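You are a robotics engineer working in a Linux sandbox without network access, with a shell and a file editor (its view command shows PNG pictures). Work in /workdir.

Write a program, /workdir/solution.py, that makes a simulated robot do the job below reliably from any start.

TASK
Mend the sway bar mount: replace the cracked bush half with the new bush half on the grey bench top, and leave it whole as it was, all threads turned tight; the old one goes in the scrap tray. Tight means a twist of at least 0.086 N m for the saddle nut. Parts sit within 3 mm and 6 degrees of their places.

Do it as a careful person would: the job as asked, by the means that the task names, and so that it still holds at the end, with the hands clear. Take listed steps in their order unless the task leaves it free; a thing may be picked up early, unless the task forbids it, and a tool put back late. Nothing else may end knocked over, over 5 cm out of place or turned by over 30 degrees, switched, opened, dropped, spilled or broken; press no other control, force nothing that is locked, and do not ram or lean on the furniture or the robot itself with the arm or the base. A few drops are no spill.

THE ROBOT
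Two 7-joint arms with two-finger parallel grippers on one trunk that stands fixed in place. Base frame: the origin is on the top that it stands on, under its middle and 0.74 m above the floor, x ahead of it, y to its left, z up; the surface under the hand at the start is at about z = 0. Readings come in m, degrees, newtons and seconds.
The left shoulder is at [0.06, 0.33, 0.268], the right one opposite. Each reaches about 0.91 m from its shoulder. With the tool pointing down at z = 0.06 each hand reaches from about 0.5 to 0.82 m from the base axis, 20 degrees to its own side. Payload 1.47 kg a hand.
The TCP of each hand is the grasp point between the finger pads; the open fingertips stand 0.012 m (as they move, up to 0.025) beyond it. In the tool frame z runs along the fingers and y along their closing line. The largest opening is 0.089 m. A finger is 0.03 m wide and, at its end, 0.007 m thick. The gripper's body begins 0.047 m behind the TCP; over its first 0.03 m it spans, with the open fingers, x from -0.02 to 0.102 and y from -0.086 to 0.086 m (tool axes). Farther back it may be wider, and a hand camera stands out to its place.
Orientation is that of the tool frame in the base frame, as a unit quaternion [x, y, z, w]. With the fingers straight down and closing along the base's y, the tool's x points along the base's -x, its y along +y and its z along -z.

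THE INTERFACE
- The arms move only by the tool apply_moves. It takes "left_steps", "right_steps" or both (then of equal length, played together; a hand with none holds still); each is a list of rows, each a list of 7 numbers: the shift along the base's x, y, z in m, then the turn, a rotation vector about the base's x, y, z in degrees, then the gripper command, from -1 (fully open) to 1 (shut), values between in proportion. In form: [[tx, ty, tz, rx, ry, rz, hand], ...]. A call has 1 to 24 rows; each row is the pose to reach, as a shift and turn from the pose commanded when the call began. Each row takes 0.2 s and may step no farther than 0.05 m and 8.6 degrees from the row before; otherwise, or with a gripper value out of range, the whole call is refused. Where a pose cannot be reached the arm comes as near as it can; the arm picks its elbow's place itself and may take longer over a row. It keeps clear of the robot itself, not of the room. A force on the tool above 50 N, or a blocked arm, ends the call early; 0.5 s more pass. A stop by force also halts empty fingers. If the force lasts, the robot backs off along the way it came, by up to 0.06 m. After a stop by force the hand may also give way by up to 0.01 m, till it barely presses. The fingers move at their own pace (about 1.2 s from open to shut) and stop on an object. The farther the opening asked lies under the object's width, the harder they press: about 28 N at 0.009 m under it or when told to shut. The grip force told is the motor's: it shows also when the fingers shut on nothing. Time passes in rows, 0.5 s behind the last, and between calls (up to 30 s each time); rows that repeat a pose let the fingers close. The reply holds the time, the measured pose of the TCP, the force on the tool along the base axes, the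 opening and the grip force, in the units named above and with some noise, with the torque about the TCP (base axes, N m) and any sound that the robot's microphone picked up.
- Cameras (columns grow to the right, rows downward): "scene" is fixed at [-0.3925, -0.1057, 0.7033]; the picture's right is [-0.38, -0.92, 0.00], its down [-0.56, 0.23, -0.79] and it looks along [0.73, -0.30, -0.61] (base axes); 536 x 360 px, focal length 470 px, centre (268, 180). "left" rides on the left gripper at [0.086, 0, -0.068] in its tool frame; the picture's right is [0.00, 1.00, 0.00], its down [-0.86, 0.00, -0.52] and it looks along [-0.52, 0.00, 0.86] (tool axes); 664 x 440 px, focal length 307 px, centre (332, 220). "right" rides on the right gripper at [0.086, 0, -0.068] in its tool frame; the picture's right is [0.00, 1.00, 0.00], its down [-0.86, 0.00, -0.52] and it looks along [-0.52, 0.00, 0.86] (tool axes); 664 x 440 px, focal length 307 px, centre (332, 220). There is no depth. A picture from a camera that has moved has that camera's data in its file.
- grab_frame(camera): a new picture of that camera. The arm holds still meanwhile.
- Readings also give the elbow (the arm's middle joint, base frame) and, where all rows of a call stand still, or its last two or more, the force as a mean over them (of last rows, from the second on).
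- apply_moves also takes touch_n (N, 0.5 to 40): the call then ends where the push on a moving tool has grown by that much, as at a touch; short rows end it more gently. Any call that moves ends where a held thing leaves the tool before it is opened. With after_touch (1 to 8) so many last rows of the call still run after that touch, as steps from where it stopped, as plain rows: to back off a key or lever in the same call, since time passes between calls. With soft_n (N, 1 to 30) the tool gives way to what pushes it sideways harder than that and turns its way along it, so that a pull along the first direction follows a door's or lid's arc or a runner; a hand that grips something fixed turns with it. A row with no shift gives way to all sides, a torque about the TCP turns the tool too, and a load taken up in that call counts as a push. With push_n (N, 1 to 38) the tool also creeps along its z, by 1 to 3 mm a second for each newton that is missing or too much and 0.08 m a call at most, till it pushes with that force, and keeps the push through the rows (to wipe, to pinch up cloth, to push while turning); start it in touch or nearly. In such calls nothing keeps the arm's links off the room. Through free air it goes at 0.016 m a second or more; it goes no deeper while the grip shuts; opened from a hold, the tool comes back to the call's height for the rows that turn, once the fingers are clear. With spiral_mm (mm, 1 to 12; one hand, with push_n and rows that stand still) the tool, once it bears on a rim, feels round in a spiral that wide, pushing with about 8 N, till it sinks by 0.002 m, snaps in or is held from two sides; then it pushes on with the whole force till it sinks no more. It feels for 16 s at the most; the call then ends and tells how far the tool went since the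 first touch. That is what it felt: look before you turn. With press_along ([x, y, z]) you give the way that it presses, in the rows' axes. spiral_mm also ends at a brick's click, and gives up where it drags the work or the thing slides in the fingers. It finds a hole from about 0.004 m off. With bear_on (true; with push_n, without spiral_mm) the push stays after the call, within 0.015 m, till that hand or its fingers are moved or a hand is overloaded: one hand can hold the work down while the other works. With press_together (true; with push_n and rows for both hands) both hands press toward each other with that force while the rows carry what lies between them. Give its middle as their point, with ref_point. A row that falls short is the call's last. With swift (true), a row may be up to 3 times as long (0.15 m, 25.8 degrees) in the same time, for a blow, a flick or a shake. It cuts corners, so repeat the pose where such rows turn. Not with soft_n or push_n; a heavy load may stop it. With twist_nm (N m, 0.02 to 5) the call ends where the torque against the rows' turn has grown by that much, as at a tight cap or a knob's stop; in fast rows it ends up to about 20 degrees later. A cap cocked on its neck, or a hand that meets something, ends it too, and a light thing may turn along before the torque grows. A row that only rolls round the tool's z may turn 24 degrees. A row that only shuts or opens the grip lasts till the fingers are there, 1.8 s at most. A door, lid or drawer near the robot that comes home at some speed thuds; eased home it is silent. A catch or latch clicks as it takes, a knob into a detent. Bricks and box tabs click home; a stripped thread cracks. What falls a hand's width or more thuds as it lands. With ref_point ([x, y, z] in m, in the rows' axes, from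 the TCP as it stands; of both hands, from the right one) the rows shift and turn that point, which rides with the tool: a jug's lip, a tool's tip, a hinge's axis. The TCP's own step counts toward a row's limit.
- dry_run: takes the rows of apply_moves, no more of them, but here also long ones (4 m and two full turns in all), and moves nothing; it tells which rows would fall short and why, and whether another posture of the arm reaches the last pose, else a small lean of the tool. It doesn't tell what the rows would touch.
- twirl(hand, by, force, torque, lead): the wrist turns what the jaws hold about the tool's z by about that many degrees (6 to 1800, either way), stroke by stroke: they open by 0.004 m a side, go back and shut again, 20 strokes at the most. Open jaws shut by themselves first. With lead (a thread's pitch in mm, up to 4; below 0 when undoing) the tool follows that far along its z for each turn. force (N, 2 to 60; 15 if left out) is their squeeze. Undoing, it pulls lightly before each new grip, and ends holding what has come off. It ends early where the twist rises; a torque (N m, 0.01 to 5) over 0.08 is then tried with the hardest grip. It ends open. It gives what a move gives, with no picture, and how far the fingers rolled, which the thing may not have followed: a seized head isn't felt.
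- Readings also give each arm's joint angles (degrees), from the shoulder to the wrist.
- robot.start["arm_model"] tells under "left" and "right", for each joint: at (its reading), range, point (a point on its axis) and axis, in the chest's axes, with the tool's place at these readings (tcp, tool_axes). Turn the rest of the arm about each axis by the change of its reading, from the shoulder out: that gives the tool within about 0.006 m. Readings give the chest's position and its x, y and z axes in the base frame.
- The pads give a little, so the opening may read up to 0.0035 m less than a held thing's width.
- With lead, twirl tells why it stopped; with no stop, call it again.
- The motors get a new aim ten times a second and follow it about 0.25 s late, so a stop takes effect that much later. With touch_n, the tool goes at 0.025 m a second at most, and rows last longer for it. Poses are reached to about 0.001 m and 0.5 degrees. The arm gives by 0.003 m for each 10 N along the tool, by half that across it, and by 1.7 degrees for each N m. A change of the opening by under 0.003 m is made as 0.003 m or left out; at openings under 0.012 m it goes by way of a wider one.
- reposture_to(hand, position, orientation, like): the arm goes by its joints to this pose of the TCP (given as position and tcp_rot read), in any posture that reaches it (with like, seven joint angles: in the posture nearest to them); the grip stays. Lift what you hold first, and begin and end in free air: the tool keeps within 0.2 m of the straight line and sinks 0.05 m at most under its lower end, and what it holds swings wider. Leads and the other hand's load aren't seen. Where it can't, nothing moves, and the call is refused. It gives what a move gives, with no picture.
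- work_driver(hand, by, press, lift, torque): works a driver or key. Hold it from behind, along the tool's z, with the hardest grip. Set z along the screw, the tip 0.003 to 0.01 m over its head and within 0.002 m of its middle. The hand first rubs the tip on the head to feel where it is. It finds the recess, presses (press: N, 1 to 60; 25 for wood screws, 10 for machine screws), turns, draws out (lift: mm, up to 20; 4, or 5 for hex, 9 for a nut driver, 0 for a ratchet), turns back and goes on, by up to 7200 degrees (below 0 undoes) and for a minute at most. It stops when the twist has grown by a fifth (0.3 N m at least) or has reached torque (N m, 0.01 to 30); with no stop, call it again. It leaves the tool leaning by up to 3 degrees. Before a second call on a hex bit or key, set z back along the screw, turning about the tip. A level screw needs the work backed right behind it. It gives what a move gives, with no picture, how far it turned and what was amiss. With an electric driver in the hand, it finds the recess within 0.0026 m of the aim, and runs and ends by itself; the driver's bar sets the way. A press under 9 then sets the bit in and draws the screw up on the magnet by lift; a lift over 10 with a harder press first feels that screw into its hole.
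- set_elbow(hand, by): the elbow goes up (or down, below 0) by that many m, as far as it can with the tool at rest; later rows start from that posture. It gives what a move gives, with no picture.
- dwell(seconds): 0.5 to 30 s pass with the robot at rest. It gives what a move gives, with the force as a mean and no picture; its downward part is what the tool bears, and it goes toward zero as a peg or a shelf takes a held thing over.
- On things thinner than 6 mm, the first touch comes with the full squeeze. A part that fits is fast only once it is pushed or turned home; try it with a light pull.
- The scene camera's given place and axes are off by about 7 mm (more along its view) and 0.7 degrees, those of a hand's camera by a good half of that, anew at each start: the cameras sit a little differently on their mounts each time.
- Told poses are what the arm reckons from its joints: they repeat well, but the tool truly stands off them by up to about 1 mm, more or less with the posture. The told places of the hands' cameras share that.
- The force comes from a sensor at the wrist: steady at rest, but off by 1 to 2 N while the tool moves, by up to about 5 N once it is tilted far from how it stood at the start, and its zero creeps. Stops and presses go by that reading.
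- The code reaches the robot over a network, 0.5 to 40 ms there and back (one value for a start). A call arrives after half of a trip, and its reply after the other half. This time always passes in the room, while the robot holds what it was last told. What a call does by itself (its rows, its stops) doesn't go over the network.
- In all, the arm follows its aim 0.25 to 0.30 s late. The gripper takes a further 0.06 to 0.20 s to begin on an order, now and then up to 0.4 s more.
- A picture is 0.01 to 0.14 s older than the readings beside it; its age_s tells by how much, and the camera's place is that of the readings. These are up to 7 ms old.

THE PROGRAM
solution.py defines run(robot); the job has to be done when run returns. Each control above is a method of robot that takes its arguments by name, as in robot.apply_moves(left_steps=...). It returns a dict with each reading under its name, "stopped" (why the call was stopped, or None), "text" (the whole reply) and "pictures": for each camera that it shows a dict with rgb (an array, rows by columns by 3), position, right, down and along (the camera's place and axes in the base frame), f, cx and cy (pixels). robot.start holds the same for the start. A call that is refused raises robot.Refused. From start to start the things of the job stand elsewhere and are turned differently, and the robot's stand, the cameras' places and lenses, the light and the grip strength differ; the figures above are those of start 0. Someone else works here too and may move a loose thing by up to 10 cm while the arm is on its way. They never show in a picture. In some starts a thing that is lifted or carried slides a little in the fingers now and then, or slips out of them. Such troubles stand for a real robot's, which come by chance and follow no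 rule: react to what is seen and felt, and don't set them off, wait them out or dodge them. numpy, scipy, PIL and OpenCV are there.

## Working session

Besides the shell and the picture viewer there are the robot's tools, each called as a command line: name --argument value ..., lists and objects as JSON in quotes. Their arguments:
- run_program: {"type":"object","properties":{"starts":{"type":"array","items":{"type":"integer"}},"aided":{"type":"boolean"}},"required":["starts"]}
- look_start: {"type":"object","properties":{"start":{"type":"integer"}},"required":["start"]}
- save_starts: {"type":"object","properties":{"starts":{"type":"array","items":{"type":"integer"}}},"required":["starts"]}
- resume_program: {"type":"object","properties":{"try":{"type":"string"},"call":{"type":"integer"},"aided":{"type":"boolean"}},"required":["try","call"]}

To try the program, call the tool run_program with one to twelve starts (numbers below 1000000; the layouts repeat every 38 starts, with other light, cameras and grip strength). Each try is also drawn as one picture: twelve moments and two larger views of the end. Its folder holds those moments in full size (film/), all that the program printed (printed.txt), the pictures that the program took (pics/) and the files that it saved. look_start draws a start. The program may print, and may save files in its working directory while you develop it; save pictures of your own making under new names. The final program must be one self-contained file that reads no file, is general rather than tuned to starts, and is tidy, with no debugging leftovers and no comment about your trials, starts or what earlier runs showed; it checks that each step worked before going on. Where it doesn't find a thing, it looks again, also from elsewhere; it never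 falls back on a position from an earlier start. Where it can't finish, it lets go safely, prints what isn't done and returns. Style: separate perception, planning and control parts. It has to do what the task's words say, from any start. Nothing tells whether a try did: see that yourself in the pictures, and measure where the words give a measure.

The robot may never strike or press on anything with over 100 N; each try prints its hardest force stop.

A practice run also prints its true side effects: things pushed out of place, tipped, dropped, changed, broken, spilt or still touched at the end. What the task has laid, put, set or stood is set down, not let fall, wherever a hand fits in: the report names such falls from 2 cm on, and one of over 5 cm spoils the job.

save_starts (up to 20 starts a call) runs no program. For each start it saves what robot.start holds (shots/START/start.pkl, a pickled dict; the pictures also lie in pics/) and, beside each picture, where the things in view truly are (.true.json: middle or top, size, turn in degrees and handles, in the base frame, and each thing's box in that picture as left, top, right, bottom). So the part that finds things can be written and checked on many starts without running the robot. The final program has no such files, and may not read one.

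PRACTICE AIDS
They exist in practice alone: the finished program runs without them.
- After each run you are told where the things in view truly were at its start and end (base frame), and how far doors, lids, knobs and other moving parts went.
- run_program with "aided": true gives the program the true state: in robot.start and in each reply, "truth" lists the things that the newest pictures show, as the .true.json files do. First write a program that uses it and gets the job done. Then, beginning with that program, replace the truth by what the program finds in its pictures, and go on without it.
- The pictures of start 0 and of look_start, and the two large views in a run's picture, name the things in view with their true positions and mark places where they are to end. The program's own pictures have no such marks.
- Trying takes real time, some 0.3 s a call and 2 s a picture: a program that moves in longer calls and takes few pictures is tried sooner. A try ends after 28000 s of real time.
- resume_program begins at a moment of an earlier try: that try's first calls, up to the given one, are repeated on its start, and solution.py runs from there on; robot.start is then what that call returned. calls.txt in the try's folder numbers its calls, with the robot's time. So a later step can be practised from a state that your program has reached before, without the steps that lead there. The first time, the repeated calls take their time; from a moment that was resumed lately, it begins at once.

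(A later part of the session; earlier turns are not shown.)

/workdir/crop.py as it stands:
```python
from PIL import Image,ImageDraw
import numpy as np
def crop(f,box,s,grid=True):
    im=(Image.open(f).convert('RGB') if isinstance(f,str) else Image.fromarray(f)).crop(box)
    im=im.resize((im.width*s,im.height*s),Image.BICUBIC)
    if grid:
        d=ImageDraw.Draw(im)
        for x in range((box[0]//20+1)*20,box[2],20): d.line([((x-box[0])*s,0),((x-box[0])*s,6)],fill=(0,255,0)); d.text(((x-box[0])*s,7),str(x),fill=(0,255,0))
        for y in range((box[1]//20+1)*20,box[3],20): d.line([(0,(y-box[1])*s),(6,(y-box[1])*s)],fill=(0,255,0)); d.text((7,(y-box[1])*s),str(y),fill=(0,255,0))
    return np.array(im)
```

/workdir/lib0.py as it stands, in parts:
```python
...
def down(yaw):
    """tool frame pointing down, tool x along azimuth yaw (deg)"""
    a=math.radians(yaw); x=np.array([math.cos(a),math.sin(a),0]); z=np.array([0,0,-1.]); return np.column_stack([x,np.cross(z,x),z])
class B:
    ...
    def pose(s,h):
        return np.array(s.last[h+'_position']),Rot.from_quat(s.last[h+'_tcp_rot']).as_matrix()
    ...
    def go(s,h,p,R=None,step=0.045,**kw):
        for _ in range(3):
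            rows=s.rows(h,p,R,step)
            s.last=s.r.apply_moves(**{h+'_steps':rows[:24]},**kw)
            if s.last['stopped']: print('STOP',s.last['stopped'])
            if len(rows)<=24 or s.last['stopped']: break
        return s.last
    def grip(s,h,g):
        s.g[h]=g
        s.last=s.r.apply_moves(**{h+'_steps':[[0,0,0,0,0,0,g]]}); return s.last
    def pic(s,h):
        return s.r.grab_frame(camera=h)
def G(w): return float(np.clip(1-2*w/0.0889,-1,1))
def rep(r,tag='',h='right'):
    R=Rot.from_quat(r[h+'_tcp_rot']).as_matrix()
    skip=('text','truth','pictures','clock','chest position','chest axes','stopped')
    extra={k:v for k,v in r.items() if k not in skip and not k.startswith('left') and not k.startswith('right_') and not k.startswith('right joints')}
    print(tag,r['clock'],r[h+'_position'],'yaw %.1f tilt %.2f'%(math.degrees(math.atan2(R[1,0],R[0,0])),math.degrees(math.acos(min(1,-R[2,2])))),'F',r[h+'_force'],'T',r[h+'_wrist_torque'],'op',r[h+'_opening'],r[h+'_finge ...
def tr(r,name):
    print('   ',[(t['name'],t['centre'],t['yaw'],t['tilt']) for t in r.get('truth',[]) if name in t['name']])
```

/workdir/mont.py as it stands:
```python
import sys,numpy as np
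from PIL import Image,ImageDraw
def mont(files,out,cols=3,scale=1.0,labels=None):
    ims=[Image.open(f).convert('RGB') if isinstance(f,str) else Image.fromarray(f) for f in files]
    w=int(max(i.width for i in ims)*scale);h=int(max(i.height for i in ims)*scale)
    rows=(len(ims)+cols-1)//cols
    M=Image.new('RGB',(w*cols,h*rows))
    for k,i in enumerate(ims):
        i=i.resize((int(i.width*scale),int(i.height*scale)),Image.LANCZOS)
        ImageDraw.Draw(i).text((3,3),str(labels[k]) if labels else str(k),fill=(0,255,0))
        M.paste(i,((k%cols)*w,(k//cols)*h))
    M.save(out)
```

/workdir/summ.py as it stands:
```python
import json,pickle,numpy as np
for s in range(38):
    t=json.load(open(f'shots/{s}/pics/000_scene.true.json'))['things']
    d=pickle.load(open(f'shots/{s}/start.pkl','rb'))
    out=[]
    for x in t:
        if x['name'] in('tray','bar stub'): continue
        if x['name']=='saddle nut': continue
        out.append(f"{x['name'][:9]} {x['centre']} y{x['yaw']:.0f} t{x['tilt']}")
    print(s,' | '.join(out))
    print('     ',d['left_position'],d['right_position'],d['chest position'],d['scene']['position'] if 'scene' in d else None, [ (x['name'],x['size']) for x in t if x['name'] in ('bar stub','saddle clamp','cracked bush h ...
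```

run_program --starts '[3]' --aided true

```text
start 3: the program ran to its end; ended at 105 s after 47 calls; force stops 0; side effects: none; picture: runs/006_start3/film.png
truly, at the start (base frame, m): bush half middle [0.248, -0.391, 0.014], turned -146.0 degrees; bar stub middle [0.212, -0.255, 0.048], turned -45.0 degrees; bush half middle [0.212, -0.255, 0.063], turned -45.0 degrees; saddle clamp middle [0.212, -0.255, 0.066], turned -45.0 degrees; saddle nut middle [0.165, -0.208, 0.061], turned -45.0 degrees; saddle nut middle [0.259, -0.301, 0.061], turned -45.0 degrees; cracked bush half middle [0.212, -0.255, 0.034], turned -45.0 degrees; tray top [0.532, -0.321, 0.004], turned -70.0 degrees; leaflet middle [0.342, -0.043, 0.133], turned -44.0 degrees; scrap tray middle [0.532, -0.321, 0.015], turned -70.0 degrees
truly, at the end (base frame, m): bush half middle [0.248, -0.391, 0.014], turned -146.0 degrees; bar stub middle [0.212, -0.255, 0.048], turned -45.0 degrees; bush half middle [0.212, -0.255, 0.063], turned -45.0 degrees; saddle clamp middle [0.212, -0.255, 0.066], turned -45.0 degrees; saddle nut middle [0.165, -0.208, 0.061], turned -45.0 degrees; saddle nut middle [0.259, -0.301, 0.064], turned -44.0 degrees; cracked bush half middle [0.212, -0.255, 0.034], turned -45.0 degrees; tray top [0.532, -0.321, 0.004], turned -70.0 degrees; leaflet middle [0.342, -0.043, 0.133], turned -44.0 degrees; scrap tray middle [0.532, -0.321, 0.015], turned -70.0 degrees
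: "the force on the tool changed by as much as was asked; the commanded pose now lies on the row's line, as far along as the tool got"}
   dwell 40.5 [0.3605, -0.3998, 0.0255] yaw -15.1 tilt 0.34 F [-0.1, 0.3, 0.3] T [-0.06, -0.02, 0.0] op 0.0168 0.0  
STOP stopped in row 5 (right hand): the force on the tool changed by as much as was asked; the commanded pose now lies on the row's line, as far along as the tool got
touch 0.000 44.0 [0.36, -0.4003, 0.0247] yaw -14.9 tilt 0.23 F [-0.7, 0.4, 0.3] T [-0.05, -0.09, -0.01] op 0.0 23.0 stopped in row 5 (right hand): the force on the tool changed by as much as was asked; the commanded pose now lies on the row's line, as far along as the tool got {'stopped in row 5 (right hand)': "the force on the tool changed by as much as was asked; the commanded pose now lies on the row's line, as far along as the tool got"}
   dwell 45.0 [0.36, -0.4003, 0.0247] yaw -14.9 tilt 0.23 F [-0.5, 0.1, 0.2] T [-0.02, -0.07, 0.0] op 0.0 22.6  
 49.8 [0.2592, -0.3008, 0.1096] yaw -15.1 tilt 0.11 F [-0.2, -0.2, -0.1] T [0.01, -0.03, 0.0] op 0.032 0.0  
 50.6 [0.2587, -0.3023, 0.1109] yaw -14.6 tilt 0.00 F [-0.1, 0.4, -0.3] T [-0.07, -0.02, 0.0] op 0.032 0.0  
 52.4 [0.259, -0.3008, 0.082] yaw -15.1 tilt 0.11 F [0.0, -0.1, 0.0] T [0.01, 0.0, 0.0] op 0.032 0.1  
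grip 54.4 [0.2588, -0.3012, 0.082] yaw -15.1 tilt 0.23 F [0.5, -4.8, 0.3] T [-0.03, -0.01, 0.06] op 0.0168 16.3  
twirl 105.4 [0.2592, -0.3013, 0.0851] yaw 165.4 tilt 0.46 F [-0.1, -0.1, -0.4] T [0.0, -0.02, 0.0] op 0.0265 0.1  {'fingers rolled': -720.0, 'strokes': 5}
clock: 105.4
left_position: [0.3499, 0.2492, 0.3993]
left_tcp_rot: [0.0, 1.0, 0.0, 0.001]
left_force: [-0.1, 0.0, -0.5]
left_mean force: [-0.08, -0.01, -0.47]
left_wrist_torque: [0.02, 0.0, 0.0]
left_opening: 0.0889
left_finger_force: 0.0
left_joint angles: [30.0, -32.7, -9.4, 117.9, -5.1, 94.4, -158.3]
left_elbow: [-0.035, 0.3949, 0.5428]
right_position: [0.2592, -0.3013, 0.0851]
right_tcp_rot: [0.127, 0.992, 0.0, -0.004]
right_force: [-0.1, -0.1, -0.4]
right_mean force: [-0.05, 0.09, -0.19]
right_wrist_torque: [0.0, -0.02, 0.0]
right_opening: 0.0265
right_finger_force: 0.1
right_joint angles: [28.4, -50.3, -29.4, 178.2, -28.3, 52.2, -138.4]
right_elbow: [-0.1001, -0.446, 0.4899]
chest position: [-0.0001, 0.0, 0.268]
chest axes: [[1.0, 0.0, 0.0], [0.0, 1.0, 0.0], [0.0, 0.0, 1.0]]
fingers rolled: -720.0
strokes: 5
    [('saddle nut', [0.165, -0.208, 0.061], -45.0, 0), ('saddle nut', [0.259, -0.301, 0.064], -44.0, 0)]
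```

```bash
cd /workdir; grep -v STOP runs/006_start3/printed.txt | cut -c1-125 | head -22; python3 -c "
from mont import *
import glob
L=sorted(glob.glob('runs/006_start3/pics/0*_right.png'))[1:]
mont(L,'pics/m0.png',2,labels=[l[-13:-10] for l in L],scale=0.9)
"
```

```text
 8.6 [0.3604, -0.3996, 0.0404] yaw -14.9 tilt 0.23 F [-0.2, 0.3, -0.1] T [-0.04, -0.04, 0.0] op 0.0889 0.0  
dwell 9.6 [0.3602, -0.3996, 0.0407] yaw -14.9 tilt 0.23 F [-0.3, 0.1, -0.2] T [-0.01, -0.05, 0.0] op 0.0889 0.1  
dwell 10.6 [0.3602, -0.3996, 0.0406] yaw -14.9 tilt 0.23 F [-0.4, 0.0, -0.1] T [-0.01, -0.07, 0.0] op 0.0889 0.1  
again 11.4 [0.3603, -0.4006, 0.0396] yaw -14.9 tilt 0.36 F [0.0, 0.1, -0.2] T [-0.02, 0.0, 0.0] op 0.0889 0.1  
again 12.2 [0.3602, -0.3995, 0.0406] yaw -15.1 tilt 0.23 F [-0.5, 0.1, -0.1] T [-0.02, -0.08, 0.0] op 0.0889 0.0  
again 12.9 [0.3602, -0.3996, 0.0395] yaw -15.1 tilt 0.23 F [-0.3, 0.2, -0.4] T [-0.04, -0.06, 0.01] op 0.0889 0.2  
touch 0.089 16.5 [0.3603, -0.4002, 0.0125] yaw -15.1 tilt 0.32 F [-0.1, -0.2, 0.7] T [0.04, 0.0, 0.01] op 0.0889 0.2 stopped 
   dwell 17.6 [0.3602, -0.4002, 0.0126] yaw -15.1 tilt 0.41 F [0.2, 0.1, 0.5] T [-0.01, 0.0, -0.01] op 0.0889 0.6  
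touch 0.070 21.5 [0.3602, -0.4, 0.0186] yaw -15.1 tilt 0.23 F [-0.5, 0.3, 0.9] T [-0.05, -0.02, -0.01] op 0.0698 0.1 stopped 
   dwell 22.5 [0.3602, -0.4, 0.0186] yaw -15.1 tilt 0.23 F [-0.4, 0.0, 0.4] T [-0.03, -0.03, -0.01] op 0.0698 0.4  
touch 0.052 26.1 [0.3602, -0.3997, 0.0226] yaw -15.1 tilt 0.41 F [-0.4, -0.1, 0.8] T [0.03, -0.03, 0.0] op 0.0519 0.0 stopped
   dwell 27.2 [0.3602, -0.3997, 0.0227] yaw -15.1 tilt 0.41 F [0.1, -0.4, 0.7] T [0.04, -0.02, -0.01] op 0.0519 0.1  
touch 0.044 30.5 [0.3601, -0.4002, 0.0238] yaw -14.9 tilt 0.23 F [-0.5, 0.1, 0.5] T [-0.03, -0.06, 0.0] op 0.0441 0.1 stopped
   dwell 31.6 [0.3602, -0.4002, 0.0238] yaw -14.9 tilt 0.23 F [0.2, 0.2, 0.4] T [-0.05, 0.0, 0.01] op 0.0441 0.1  
touch 0.032 35.0 [0.3594, -0.4002, 0.0249] yaw -15.1 tilt 0.26 F [0.0, 0.1, 0.8] T [-0.03, 0.0, 0.01] op 0.032 0.1 stopped in
   dwell 36.1 [0.3593, -0.4002, 0.0249] yaw -15.1 tilt 0.32 F [0.2, -0.2, 0.3] T [0.01, 0.0, 0.01] op 0.032 0.1  
touch 0.017 39.5 [0.3605, -0.3998, 0.0255] yaw -15.1 tilt 0.34 F [0.0, 0.0, 0.4] T [-0.03, -0.03, -0.01] op 0.0168 0.0 stoppe
   dwell 40.5 [0.3605, -0.3998, 0.0255] yaw -15.1 tilt 0.34 F [-0.1, 0.3, 0.3] T [-0.06, -0.02, 0.0] op 0.0168 0.0  
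touch 0.000 44.0 [0.36, -0.4003, 0.0247] yaw -14.9 tilt 0.23 F [-0.7, 0.4, 0.3] T [-0.05, -0.09, -0.01] op 0.0 23.0 stopped i
   dwell 45.0 [0.36, -0.4003, 0.0247] yaw -14.9 tilt 0.23 F [-0.5, 0.1, 0.2] T [-0.02, -0.07, 0.0] op 0.0 22.6  
 49.8 [0.2592, -0.3008, 0.1096] yaw -15.1 tilt 0.11 F [-0.2, -0.2, -0.1] T [0.01, -0.03, 0.0] op 0.032 0.0  
 50.6 [0.2587, -0.3023, 0.1109] yaw -14.6 tilt 0.00 F [-0.1, 0.4, -0.3] T [-0.07, -0.02, 0.0] op 0.032 0.0  
```

View /workdir/pics/m0.png

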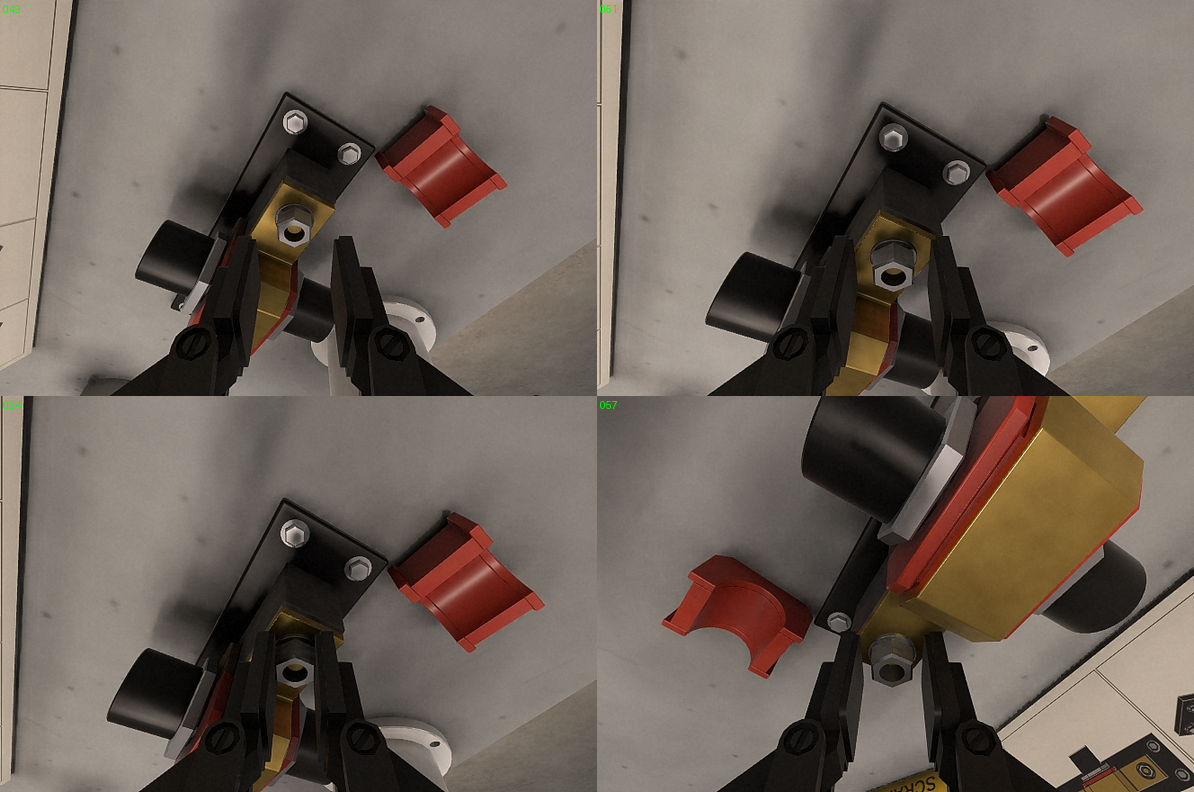

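```bash
cd /workdir
cat lib0.py > solution.py; cat >> solution.py <<'E'
def run(robot):
    b=B(robot); h='right'
    r=b.last=robot.twirl(hand=h,by=-1800,force=20,lead=-1.5); rep(r,'twirl')
    r=b.pic(h); tr(r,'nut')
    if b.last['right_opening']>0.02:
        r=b.last=robot.twirl(hand=h,by=-1800,force=20,lead=-1.5); rep(r,'twirl')
        r=b.pic(h); tr(r,'nut')
    b.g[h]=1
    p,R=b.pose(h)
    r=b.go(h,p+[0,0,0.03],step=0.005); rep(r,'lift')
    tr(b.pic(h),'nut')
    r=b.go(h,[0.36,-0.30,0.115],down(-15)); rep(r)
    r=b.go(h,[0.36,-0.30,0.04]); rep(r)
    r=b.go(h,[0.36,-0.30,0.02],step=0.003,touch_n=3); rep(r)
    r=b.grip(h,G(0.03))
    r=b.go(h,[0.36,-0.30,0.07]); rep(r)
    tr(b.pic(h),'nut')
    r=b.go(h,[0.36,-0.30,0.12])
    N=np.array([0.1654,-0.2079,0])
    r=b.go(h,N+[0,0,0.115],down(45)); rep(r)
    r=b.go(h,N+[0,0,0.083],down(45),step=0.005,touch_n=4); rep(r)
    for k in range(3):
        r=b.last=robot.twirl(hand=h,by=-1800,force=20,lead=-1.5); rep(r,'twirl')
        if b.last['right_opening']<0.02: break
    b.g[h]=1
    p,R=b.pose(h)
    r=b.go(h,p+[0,0,0.03],step=0.005); rep(r,'lift')
    tr(b.pic(h),'nut')
    r=b.go(h,N+[0,0,0.125],down(-15)); rep(r)
    r=b.go(h,[0.36,-0.35,0.125],down(-15)); rep(r)
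    r=b.go(h,[0.36,-0.35,0.04]); rep(r)
    r=b.go(h,[0.36,-0.35,0.02],step=0.003,touch_n=3); rep(r)
    r=b.grip(h,G(0.03))
    r=b.go(h,[0.36,-0.35,0.12]); rep(r)
    b.grip(h,-1)
    r=b.go(h,[0.212,-0.255,0.12],down(45)); rep(r)
    b.pic(h)
    r=b.go(h,[0.212,-0.255,0.12],down(-45)); rep(r)
    b.pic(h)
E
grep -n twirl runs/006_start3/calls.txt; tail -2 runs/006_start3/calls.txt
```

```text
46:46 105.4 s twirl
46 105.4 s twirl
47 105.4 s grab_frame
```

resume_program --try "runs/006_start3" --call 46 --aided true

```text
start 3: the program ran to its end; ended at 226 s after 35 calls; force stops 0; side effects: none; picture: runs/007_start3/film.png
truly, at the start (base frame, m): bush half middle [0.248, -0.391, 0.014], turned -146.0 degrees; bar stub middle [0.212, -0.255, 0.048], turned -45.0 degrees; bush half middle [0.212, -0.255, 0.063], turned -45.0 degrees; saddle clamp middle [0.212, -0.255, 0.066], turned -45.0 degrees; saddle nut middle [0.165, -0.208, 0.061], turned -45.0 degrees; saddle nut middle [0.259, -0.301, 0.061], turned -45.0 degrees; cracked bush half middle [0.212, -0.255, 0.034], turned -45.0 degrees; tray top [0.532, -0.321, 0.004], turned -70.0 degrees; leaflet middle [0.342, -0.043, 0.133], turned -44.0 degrees; scrap tray middle [0.532, -0.321, 0.015], turned -70.0 degrees
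truly, at the end (base frame, m): bush half middle [0.248, -0.391, 0.014], turned -146.0 degrees; bar stub middle [0.212, -0.255, 0.048], turned -45.0 degrees; bush half middle [0.212, -0.255, 0.063], turned -45.0 degrees; saddle clamp middle [0.212, -0.255, 0.066], turned -45.0 degrees; saddle nut middle [0.165, -0.208, 0.061], turned -45.0 degrees; saddle nut middle [0.383, -0.243, 0.009], turned -171.0 degrees; cracked bush half middle [0.212, -0.255, 0.034], turned -45.0 degrees; tray top [0.532, -0.321, 0.004], turned -70.0 degrees; scrap tray middle [0.532, -0.321, 0.015], turned -70.0 degrees; leaflet middle [0.342, -0.043, 0.133], turned -44.0 degrees
0, -0.1, -0.5] T [0.02, -0.01, 0.01] op 0.0304 0.1  {'right hand out of reach, approached as far as the arm can': 'row 1 (row 1: joint 2, 7 at its end (1 is at the shoulder); short by 0.004 m and 3.0 degrees)'}
twirl 213.1 [0.3571, -0.2957, 0.1216] yaw -114.8 tilt 2.51 F [-0.2, 0.0, -0.2] T [0.0, -0.03, 0.01] op 0.0 20.8 the jaws are shut, and hold nothing {'fingers rolled': 0.0, 'strokes': 0}
lift 215.1 [0.3573, -0.2956, 0.1515] yaw -114.8 tilt 2.51 F [-0.4, -0.2, -0.3] T [0.01, -0.07, 0.01] op 0.0 21.0  
    [('saddle nut', [0.165, -0.208, 0.061], -45.0, 0), ('saddle nut', [0.383, -0.243, 0.009], -171.0, 101)]
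 215.9 [0.3469, -0.2897, 0.1506] yaw -109.6 tilt 2.52 F [-0.1, 0.1, -0.5] T [-0.02, -0.03, 0.01] op 0.0 20.6  {'right hand out of reach, approached as far as the arm can': 'row 1 (row 1: joint 2, 7 at its end (1 is at the shoulder); short by 0.005 m and 3.0 degrees)'}
 216.7 [0.3457, -0.2892, 0.1509] yaw -109.7 tilt 2.69 F [-0.1, -0.3, -0.5] T [0.04, -0.03, 0.0] op 0.0 20.8  {'right hand out of reach, approached as far as the arm can': 'row 1 (row 1: joint 2, 7 at its end (1 is at the shoulder); short by 0.006 m and 8.0 degrees)'}
 217.4 [0.3456, -0.2903, 0.1495] yaw -109.6 tilt 2.69 F [-0.1, 0.0, -0.5] T [0.0, -0.01, 0.0] op 0.0 20.3  {'right hand out of reach, approached as far as the arm can': 'row 1 (row 1: joint 2, 7 at its end (1 is at the shoulder); short by 0.041 m and 0.0 degrees)'}
 221.0 [0.3453, -0.2921, 0.1368] yaw -110.7 tilt 3.76 F [-0.4, 0.0, -0.4] T [-0.01, -0.07, 0.02] op 0.0 20.9  {'right hand out of reach, approached as far as the arm can': 'row 3 (row 3: joint 2, 7 at its end (1 is at the shoulder); short by 0.005 m and 0.0 degrees)'}
 222.9 [0.3452, -0.2931, 0.1368] yaw -110.7 tilt 3.76 F [-0.4, -0.1, -0.5] T [0.0, -0.06, 0.01] op 0.03 0.0  {'right hand out of reach, approached as far as the arm can': 'row 1 (row 1: joint 2, 7 at its end (1 is at the shoulder); short by 0.03 m and 0.0 degrees)'}
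 225.5 [0.3452, -0.293, 0.1367] yaw -110.7 tilt 3.76 F [-0.2, -0.3, -0.5] T [0.04, -0.04, 0.01] op 0.0889 0.1  {'right hand out of reach, approached as far as the arm can': 'row 1 (row 1: joint 2, 7 at its end (1 is at the shoulder); short by 0.006 m and 7.0 degrees)'}
 226.3 [0.3424, -0.2911, 0.1379] yaw -109.5 tilt 3.76 F [-0.3, -0.2, -0.5] T [0.03, -0.06, 0.01] op 0.0889 0.0  {'right hand out of reach, approached as far as the arm can': 'row 1 (row 1: joint 2, 7 at its end (1 is at the shoulder); short by 0.013 m and 7.0 degrees)'}
```

```bash
cd /workdir; cut -c1-330 runs/007_start3/printed.txt | head -14
```

```text
twirl 178.6 [0.2588, -0.301, 0.0882] yaw -154.0 tilt 0.58 F [0.0, -0.1, -0.4] T [0.02, -0.01, 0.0] op 0.0265 0.0  {'fingers rolled': -940.0, 'strokes': 6}
    [('saddle nut', [0.165, -0.208, 0.061], -45.0, 0), ('saddle nut', [0.259, -0.301, 0.067], 176.0, 0)]
twirl 195.7 [0.2589, -0.3014, 0.094] yaw -153.8 tilt 0.34 F [-0.2, 0.2, -0.5] T [-0.04, -0.04, 0.01] op 0.0168 28.0 it has come off its thread and is still held {'fingers rolled': -180.0, 'strokes': 2}
    [('saddle nut', [0.165, -0.208, 0.061], -45.0, 0), ('saddle nut', [0.259, -0.301, 0.073], -4.0, 1)]
lift 197.5 [0.2586, -0.3013, 0.1238] yaw -153.8 tilt 0.34 F [-0.3, 0.0, -0.4] T [0.0, -0.05, 0.0] op 0.0168 28.1  
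    [('saddle nut', [0.165, -0.208, 0.061], -45.0, 0), ('saddle nut', [0.259, -0.301, 0.103], -4.0, 1)]
 199.3 [0.2879, -0.2995, 0.1211] yaw -113.9 tilt 0.57 F [-0.2, 0.1, -0.6] T [-0.02, -0.04, 0.01] op 0.0168 28.1  {'right hand out of reach, approached as far as the arm can': 'row 6 (row 6: joint 2, 7 at its end (1 is at the shoulder); short by 0.005 m and 6.0 degrees)'}
 200.1 [0.296, -0.2974, 0.114] yaw -114.1 tilt 0.57 F [-0.3, -0.1, -0.4] T [0.01, -0.06, 0.01] op 0.0168 28.2  {'right hand out of reach, approached as far as the arm can': 'row 1 (row 1: joint 2, 7 at its end (1 is at the shoulder); short by 0.025 m and 0.0 degrees)'}
 204.2 [0.3096, -0.2938, 0.0947] yaw -115.3 tilt 1.72 F [-0.1, -0.2, -0.4] T [0.04, -0.02, 0.01] op 0.0168 28.3  {'right hand out of reach, approached as far as the arm can': 'row 4 (row 4: joint 2, 7 at its end (1 is at the shoulder); short by 0.004 m and 0.0 degrees)'}
 206.2 [0.3175, -0.2923, 0.0916] yaw -115.2 tilt 1.79 F [-0.3, 0.0, -0.5] T [0.0, -0.05, 0.0] op 0.0304 0.1  {'right hand out of reach, approached as far as the arm can': 'row 1 (row 1: joint 2, 7 at its end (1 is at the shoulder); short by 0.02 m and 0.0 degrees)'}
    [('saddle nut', [0.165, -0.208, 0.061], -45.0, 0), ('saddle nut', [0.383, -0.243, 0.009], -171.0, 101)]
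 208.1 [0.3597, -0.2982, 0.1206] yaw -115.8 tilt 2.03 F [-0.3, 0.0, -0.3] T [0.0, -0.05, 0.01] op 0.0304 0.0  {'right hand out of reach, approached as far as the arm can': 'row 1 (row 1: joint 2, 7 at its end (1 is at the shoulder); short by 0.009 m and 8.0 degrees)'}
 210.4 [0.3571, -0.2956, 0.1216] yaw -114.8 tilt 2.51 F [0.0, -0.1, -0.5] T [0.02, -0.01, 0.01] op 0.0304 0.1  {'right hand out of reach, approached as far as the arm can': 'row 1 (row 1: joint 2, 7 at its end (1 is at the shoulder); short by 0.004 m and 3.0 degrees)'}
twirl 213.1 [0.3571, -0.2957, 0.1216] yaw -114.8 tilt 2.51 F [-0.2, 0.0, -0.2] T [0.0, -0.03, 0.01] op 0.0 20.8 the jaws are shut, and hold nothing {'fingers rolled': 0.0, 'strokes': 0}
```

```bash
cd /workdir
python3 - <<'E'
import json
T=[]
for s in range(38):
    t=json.load(open(f'shots/{s}/pics/000_scene.true.json'))['things']
    b=[x for x in t if x['name']=='bush half' and x['tilt']==0][0]
    c=[x for x in t if x['name']=='saddle clamp'][0]
    y=[x for x in t if x['name']=='scrap tray'][0]
    T.append((s,b['centre'][:2],b['yaw'],c['centre'][:2],c['yaw'],y['centre'][:2]))
open('T.py','w').write('T='+repr(T)+'\n')
E
cat lib0.py T.py > solution.py; cat >> solution.py <<'E'
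S={'right':np.array([0.06,-0.33]),'left':np.array([0.06,0.33])}
def wrap(a): return (a+180)%360-180
def polar(h,p): d=np.array(p[:2])-S[h]; return np.hypot(*d),math.degrees(math.atan2(d[1],d[0]))
def prow(b,h,p,yaw,zl,zt=0.14,n=12):
    p0,R0=b.pose(h); r0,a0=polar(h,p0); r1,a1=polar(h,p)
    y0=math.degrees(math.atan2(R0[1,0],R0[0,0])); s0=wrap(y0-a0); s1=wrap(yaw-a1)
    rows=[]
    for k in range(1,n+1):
        t=k/n; ta=min(1,t*1.5); r=r0+(r1-r0)*t; a=a0+(a1-a0)*ta; s=s0+(s1-s0)*ta
        q=np.r_[S[h]+r*np.array([math.cos(math.radians(a)),math.sin(math.radians(a))]),zt]
        rows.append(list(q-p0)+[0,0,(a+s)-(a0+s0),b.g[h]])
    l=rows[-1]
    for z in np.linspace(zt,zl,5)[1:]: rows.append(l[:2]+[z-p0[2]]+l[3:])
    return rows,s1
def short(t): return t.replace('right hand would fall short: ','').replace('left hand would fall short: ','').replace('every row is in reach','OK').replace('the arm would meet','meet').replace('another posture of the arm reaches the last pose','ALT').replace(' degrees','d')
def run(robot):
    b=B(robot); h='right'
    p,_=b.pose('left'); b.go('left',[p[0],p[1],0.42])
    r=b.go('left',[0.25,0.62,0.42],down(150)); print(r['left_joint angles'])
    b.g[h]=G(0.058)
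    b.go(h,[0.3,-0.2,0.35],down(-110))
    b.go(h,[0.35,-0.3,0.3],down(-5))
    r=b.go(h,[0.35,-0.3,0.14],down(5)); print(r['right_joint angles'])
    for s,bp,by,c,cy,tp in T:
        out=[]
        for yaw in (by,by+180):
            rows,ps=prow(b,h,bp,yaw,0.026)
            if abs(ps)>130: continue
            out.append('psi %d: %s'%(ps,short(robot.dry_run(right_steps=rows)['text'])))
        if not any('OK' in o for o in out) or polar(h,bp)[0]<0.17: print(s,'r %.3f az %d'%polar(h,bp),out)
    for c,cy in sorted({(tuple(t[3]),t[4]) for t in T}):
        u=np.array([math.cos(math.radians(cy)),math.sin(math.radians(cy))])
        for off,z in ((0,0.045),(0.066,0.082),(-0.066,0.082)):
            p=np.array(c)+off*u; out=[]
            for dy in range(0,360,90 if off==0 else 30):
                rows,ps=prow(b,h,p,cy+dy,z)
                t=robot.dry_run(right_steps=rows)['text']
                out.append('%d(%d)%s'%(dy,ps,'ok' if 'every' in t else 'alt' if 'another' in t else '--'))
            print(c,off,'r %.3f'%polar(h,p)[0],' '.join(out))
E
```

```text
(no output)
```

run_program --starts '[27]'

```text
start 27: the program ran to its end; ended at 16 s after 200 calls; force stops 0; side effects: none; picture: runs/008_start27/film.png
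truly, at the start (base frame, m): bush half middle [0.109, -0.007, 0.014], turned -107.0 degrees; bar stub middle [0.17, 0.17, 0.048], turned -90.0 degrees; bush half middle [0.17, 0.17, 0.063], turned -90.0 degrees; saddle clamp middle [0.17, 0.17, 0.066], turned -90.0 degrees; saddle nut middle [0.17, 0.236, 0.061], turned -90.0 degrees; saddle nut middle [0.17, 0.104, 0.061], turned -90.0 degrees; tray top [0.236, -0.177, 0.004], turned -73.0 degrees; leaflet middle [0.464, 0.248, 0.133], turned -79.0 degrees; scrap tray middle [0.236, -0.177, 0.015], turned -73.0 degrees
truly, at the end (base frame, m): bush half middle [0.109, -0.007, 0.014], turned -107.0 degrees; bar stub middle [0.17, 0.17, 0.048], turned -90.0 degrees; bush half middle [0.17, 0.17, 0.063], turned -90.0 degrees; saddle clamp middle [0.17, 0.17, 0.066], turned -90.0 degrees; saddle nut middle [0.17, 0.236, 0.061], turned -90.0 degrees; saddle nut middle [0.17, 0.104, 0.061], turned -90.0 degrees; cracked bush half middle [0.17, 0.17, 0.034], turned -90.0 degrees; tray top [0.236, -0.177, 0.004], turned -73.0 degrees; scrap tray middle [0.236, -0.177, 0.015], turned -73.0 degrees
robot's body; short by 0.191 m and 8.0d; ALT)"]
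35 r 0.220 az 103 ["psi 14: row 1, 2, 3, 4, 5, 6, 7, 8, 9, 10, 11, 12, 13, 14, 15, 16 (row 1: meet the robot's body; short by 0.193 m and 22.0d; ALT)"]
36 r 0.307 az -3 ["psi -44: row 1, 2, 3, 4, 5, 6, 7, 8, 9, 10, 11, 12, 13, 14, 15, 16 (row 1: meet the robot's body; short by 0.185 m and 3.0d; ALT)"]
37 r 0.283 az -35 ["psi -37: row 1, 2, 3, 4, 5, 6, 7, 8, 9, 10, 11, 12, 13, 14, 15, 16 (row 1: meet the robot's body; short by 0.188 m and 1.0d; ALT)"]
(0.17, -0.03) 0 r 0.320 0(-159)alt 90(-69)alt 180(20)alt 270(110)alt
(0.17, -0.03) 0.066 r 0.259 0(-154)alt 30(-124)alt 60(-94)alt 90(-64)alt 120(-34)alt 150(-4)alt 180(25)alt 210(55)alt 240(85)alt 270(115)alt 300(145)alt 330(175)alt
(0.17, -0.03) -0.066 r 0.382 0(-163)alt 30(-133)alt 60(-103)alt 90(-73)alt 120(-43)alt 150(-13)alt 180(16)alt 210(46)alt 240(76)alt 270(106)alt 300(136)alt 330(166)alt
(0.17, 0.07) 0 r 0.415 0(-164)alt 90(-74)alt 180(15)alt 270(105)alt
(0.17, 0.07) 0.066 r 0.352 0(-161)alt 30(-131)alt 60(-101)alt 90(-71)alt 120(-41)alt 150(-11)alt 180(18)alt 210(48)alt 240(78)alt 270(108)alt 300(138)alt 330(168)alt
(0.17, 0.07) -0.066 r 0.479 0(-166)alt 30(-136)alt 60(-106)alt 90(-76)alt 120(-46)alt 150(-16)alt 180(13)alt 210(43)alt 240(73)alt 270(103)alt 300(133)alt 330(163)alt
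(0.17, 0.17) 0 r 0.512 0(-167)alt 90(-77)alt 180(12)alt 270(102)alt
(0.17, 0.17) 0.066 r 0.448 0(-165)alt 30(-135)alt 60(-105)alt 90(-75)alt 120(-45)alt 150(-15)alt 180(14)alt 210(44)alt 240(74)alt 270(104)alt 300(134)alt 330(164)alt
(0.17, 0.17) -0.066 r 0.577 0(-169)-- 30(-139)-- 60(-109)-- 90(-79)-- 120(-49)-- 150(-19)-- 180(10)-- 210(40)-- 240(70)-- 270(100)-- 300(130)-- 330(160)--
(0.177, -0.219) 0 r 0.161 0(-88)alt 90(1)alt 180(91)alt 270(-178)--
(0.177, -0.219) 0.066 r 0.176 0(-66)alt 30(-36)alt 60(-6)alt 90(23)alt 120(53)alt 150(83)alt 180(113)alt 210(143)alt 240(173)-- 270(-156)alt 300(-126)alt 330(-96)alt
(0.177, -0.219) -0.066 r 0.173 0(-110)alt 30(-80)alt 60(-50)alt 90(-20)alt 120(9)alt 150(39)alt 180(69)alt 210(99)alt 240(129)alt 270(159)alt 300(-170)alt 330(-140)alt
(0.212, -0.255) 0 r 0.169 0(-71)alt 90(18)alt 180(108)alt 270(-161)--
(0.212, -0.255) 0.066 r 0.201 0(-53)alt 30(-23)alt 60(6)alt 90(36)alt 120(66)alt 150(96)alt 180(126)alt 210(156)alt 240(-173)alt 270(-143)alt 300(-113)alt 330(-83)alt
(0.212, -0.255) -0.066 r 0.161 0(-94)alt 30(-64)alt 60(-34)alt 90(-4)alt 120(25)alt 150(55)alt 180(85)alt 210(115)alt 240(145)alt 270(175)-- 300(-154)-- 330(-124)alt
```

```bash
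cd /workdir; head -4 runs/008_start27/printed.txt | cut -c1-300
```

```text
[-53.4, -22.4, -2.7, 107.0, -0.7, 95.5, 94.3]
[159.9, -104.7, -18.4, 121.1, -50.0, 156.4, -175.2]
0 r 0.205 az -45 ["psi -49: row 1, 2, 3, 4, 5, 6, 7, 8, 9, 10, 11, 12, 13, 14, 15, 16 (row 1: meet the robot's body; short by 0.186 m and 4.0d; ALT)"]
1 r 0.239 az -32 ["psi -127: row 1, 2, 3, 4, 5, 6, 7, 15, 16 (row 1: meet the robot's body; short by 0.165 m and 10.0d; ALT)", "psi 52: row 1, 2, 3, 4, 5, 6, 7, 8, 9, 10, 11, 12, 13, 14, 15, 16 (row 1: meet the robot's body; short by 0.189 m and 11.0d; ALT)"]
```

View /workdir/runs/008_start27/film.png

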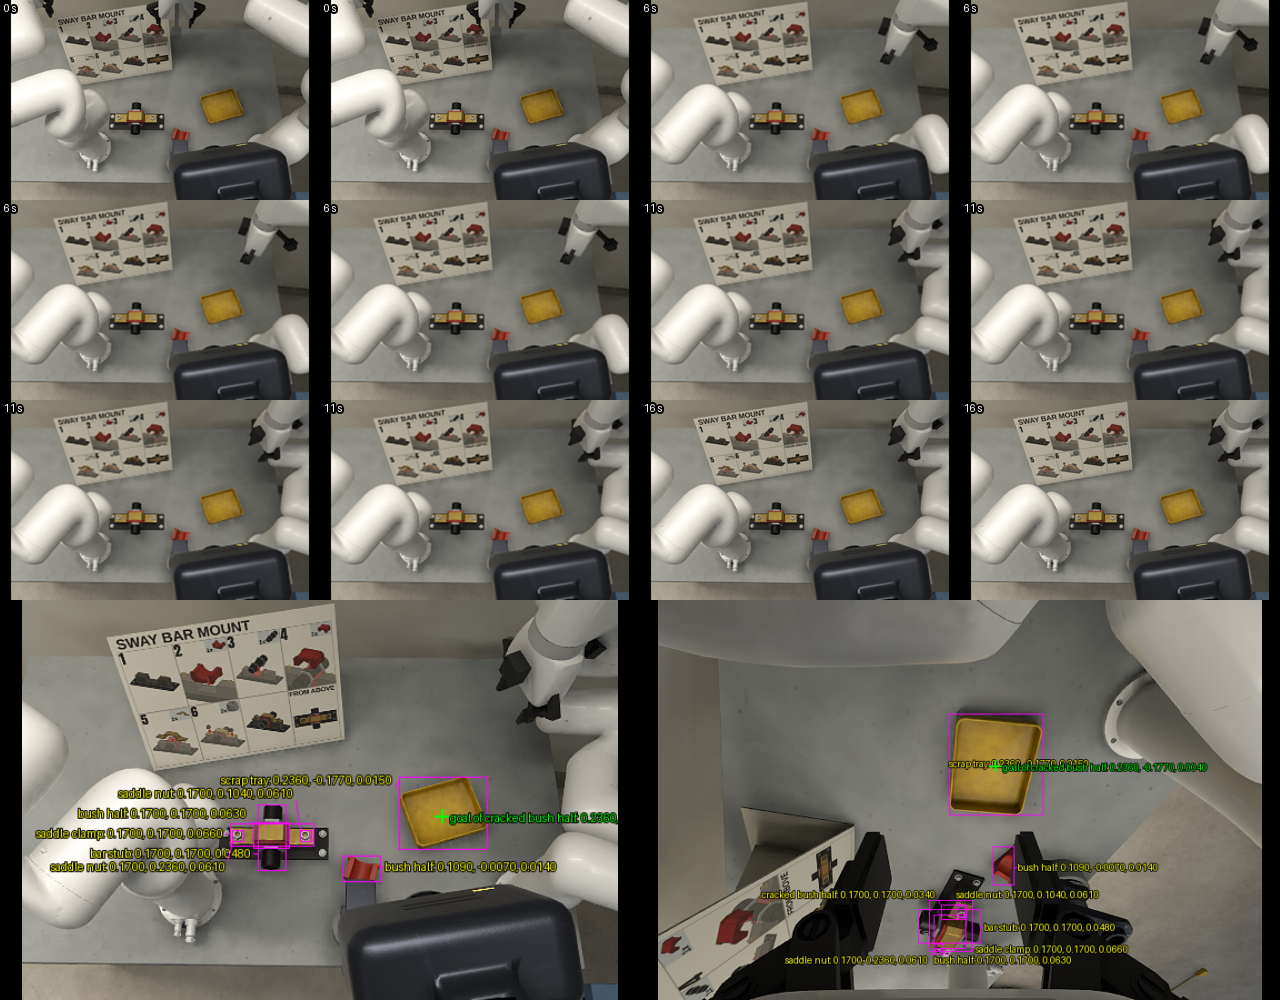

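```bash
cd /workdir; python3 - <<'E'
s=open('solution.py').read()
s=s.replace("s0=wrap(y0-a0); s1=wrap(yaw-a1)","j=b.last[h+'_joint angles'][6]*(-1 if h=='right' else 1); s0=j+wrap(y0-a0-j); s1=wrap(yaw-a1)")
s=s.replace("q=np.r_[S[h]+r*np.array([math.cos(math.radians(a)),math.sin(math.radians(a))]),zt]","q=np.r_[S[h]+r*np.array([math.cos(math.radians(a)),math.sin(math.radians(a))]),p0[2]+(zt-p0[2])*t]")
s=s.replace("""    b.go(h,[0.3,-0.2,0.35],down(-110))
    b.go(h,[0.35,-0.3,0.3],down(-5))
    r=b.go(h,[0.35,-0.3,0.14],down(5)); print(r['right_joint angles'])
""","""    b.go(h,[0.33,-0.15,0.36],down(110))
    b.go(h,[0.35,-0.3,0.3],down(5))
    r=b.go(h,[0.35,-0.3,0.14],down(5)); print(r['right_joint angles'])
""")
open('solution.py','w').write(s)
E
```

```text
(no output)
```

run_program --starts '[27]'

```text
start 27: the program ran to its end; ended at 17 s after 200 calls; force stops 0; side effects: none; picture: runs/009_start27/film.png
truly, at the start (base frame, m): bush half middle [0.109, -0.007, 0.014], turned -107.0 degrees; bar stub middle [0.17, 0.17, 0.048], turned -90.0 degrees; bush half middle [0.17, 0.17, 0.063], turned -90.0 degrees; saddle clamp middle [0.17, 0.17, 0.066], turned -90.0 degrees; saddle nut middle [0.17, 0.236, 0.061], turned -90.0 degrees; saddle nut middle [0.17, 0.104, 0.061], turned -90.0 degrees; tray top [0.236, -0.177, 0.004], turned -73.0 degrees; leaflet middle [0.464, 0.248, 0.133], turned -79.0 degrees; scrap tray middle [0.236, -0.177, 0.015], turned -73.0 degrees
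truly, at the end (base frame, m): bush half middle [0.109, -0.007, 0.014], turned -107.0 degrees; bar stub middle [0.17, 0.17, 0.048], turned -90.0 degrees; bush half middle [0.17, 0.17, 0.063], turned -90.0 degrees; saddle clamp middle [0.17, 0.17, 0.066], turned -90.0 degrees; saddle nut middle [0.17, 0.236, 0.061], turned -90.0 degrees; saddle nut middle [0.17, 0.104, 0.061], turned -90.0 degrees; tray top [0.236, -0.177, 0.004], turned -73.0 degrees; scrap tray middle [0.236, -0.177, 0.015], turned -73.0 degrees
se axes)', 'psi 108: row 15, 16 (row 15: joint 2, 4 at its end (1 is at the shoulder); short by 0.03 m and 0.0d; no clear posture reaches the last pose from here; it does with the tool turned by [1.0, 15.0, 0.0]d about the base axes)']
33 r 0.168 az -39 ['psi 46: row 16 (row 16: joint 2, 4 at its end (1 is at the shoulder); short by 0.029 m and 0.0d; ALT)']
34 r 0.162 az -49 ['psi 48: row 15, 16 (row 15: joint 2, 4 at its end (1 is at the shoulder); short by 0.01 m and 0.0d; ALT)']
35 r 0.220 az 103 ["psi 14: row 8, 9, 10, 11, 12, 13, 14, 15, 16 (row 8: meet the robot's body; short by 0.034 m and 9.0d; ALT)"]
(0.17, -0.03) 0 r 0.320 0(-159)ok 90(-69)ok 180(20)ok 270(110)ok
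(0.17, -0.03) 0.066 r 0.259 0(-154)ok 30(-124)ok 60(-94)ok 90(-64)ok 120(-34)ok 150(-4)ok 180(25)ok 210(55)ok 240(85)ok 270(115)ok 300(145)ok 330(175)ok
(0.17, -0.03) -0.066 r 0.382 0(-163)ok 30(-133)ok 60(-103)ok 90(-73)ok 120(-43)ok 150(-13)ok 180(16)ok 210(46)ok 240(76)ok 270(106)ok 300(136)ok 330(166)ok
(0.17, 0.07) 0 r 0.415 0(-164)ok 90(-74)ok 180(15)ok 270(105)ok
(0.17, 0.07) 0.066 r 0.352 0(-161)ok 30(-131)ok 60(-101)ok 90(-71)ok 120(-41)ok 150(-11)ok 180(18)ok 210(48)ok 240(78)ok 270(108)ok 300(138)ok 330(168)ok
(0.17, 0.07) -0.066 r 0.479 0(-166)ok 30(-136)ok 60(-106)ok 90(-76)ok 120(-46)ok 150(-16)ok 180(13)ok 210(43)ok 240(73)ok 270(103)ok 300(133)ok 330(163)ok
(0.17, 0.17) 0 r 0.512 0(-167)ok 90(-77)ok 180(12)alt 270(102)ok
(0.17, 0.17) 0.066 r 0.448 0(-165)ok 30(-135)ok 60(-105)ok 90(-75)ok 120(-45)ok 150(-15)ok 180(14)ok 210(44)ok 240(74)ok 270(104)ok 300(134)ok 330(164)ok
(0.17, 0.17) -0.066 r 0.577 0(-169)-- 30(-139)-- 60(-109)-- 90(-79)-- 120(-49)-- 150(-19)-- 180(10)-- 210(40)-- 240(70)-- 270(100)-- 300(130)-- 330(160)--
(0.177, -0.219) 0 r 0.161 0(-88)alt 90(1)alt 180(91)alt 270(-178)--
(0.177, -0.219) 0.066 r 0.176 0(-66)ok 30(-36)ok 60(-6)ok 90(23)ok 120(53)ok 150(83)ok 180(113)ok 210(143)ok 240(173)ok 270(-156)alt 300(-126)ok 330(-96)ok
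(0.177, -0.219) -0.066 r 0.173 0(-110)ok 30(-80)ok 60(-50)ok 90(-20)ok 120(9)ok 150(39)ok 180(69)ok 210(99)ok 240(129)ok 270(159)ok 300(-170)alt 330(-140)ok
(0.212, -0.255) 0 r 0.169 0(-71)alt 90(18)alt 180(108)ok 270(-161)--
(0.212, -0.255) 0.066 r 0.201 0(-53)ok 30(-23)ok 60(6)ok 90(36)ok 120(66)ok 150(96)ok 180(126)ok 210(156)ok 240(-173)ok 270(-143)ok 300(-113)ok 330(-83)ok
(0.212, -0.255) -0.066 r 0.161 0(-94)ok 30(-64)ok 60(-34)ok 90(-4)ok 120(25)ok 150(55)ok 180(85)ok 210(115)ok 240(145)ok 270(175)-- 300(-154)alt 330(-124)ok
```

```bash
cd /workdir; head -22 runs/009_start27/printed.txt | grep -v '^(' | sed 's/(1 is at the shoulder)//g; s/no clear posture reaches the last pose from here/NONE/g; s/about the base axes//g; s/row [0-9, ]* (row/(row/g'| cut -c1-330
```

```text
[-53.4, -22.4, -2.7, 107.0, -0.7, 95.5, 94.3]
[0.6, -29.1, 5.5, 159.3, 3.6, 49.7, -1.7]
12 r 0.132 az 109 ['psi 23: (row 14: joint 2, 4 at its end ; short by 0.027 m and 0.0d; ALT)']
15 r 0.148 az -26 ["psi 84: (row 13: meet the robot's body; short by 0.004 m and 0.0d; NONE; it does with the tool turned by [8.0, 13.0, 0.0]d )", "psi -95: (row 13: meet the robot's body; short by 0.015 m and 0.0d; NONE; it does with the tool turned by [-3.0, 15.0, 0.0]d )"]
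19 r 0.173 az -43 ['psi -25: (row 16: joint 4 at its end ; short by 0.01 m and 0.0d; ALT)']
20 r 0.154 az 105 ['psi 43: (row 15: joint 2, 4 at its end ; short by 0.026 m and 0.0d; ALT)']
26 r 0.161 az -21 ['psi 4: (row 15: joint 2, 4 at its end ; short by 0.011 m and 0.0d; ALT)']
29 r 0.149 az -23 ['psi -71: (row 15: joint 2, 4 at its end ; short by 0.03 m and 0.0d; NONE; it does with the tool turned by [-10.0, 11.0, 0.0]d )', 'psi 108: (row 15: joint 2, 4 at its end ; short by 0.03 m and 0.0d; NONE; it does with the tool turned by [1.0, 15.0, 0.0]d )']
33 r 0.168 az -39 ['psi 46: (row 16: joint 2, 4 at its end ; short by 0.029 m and 0.0d; ALT)']
34 r 0.162 az -49 ['psi 48: (row 15: joint 2, 4 at its end ; short by 0.01 m and 0.0d; ALT)']
35 r 0.220 az 103 ["psi 14: (row 8: meet the robot's body; short by 0.034 m and 9.0d; ALT)"]
```

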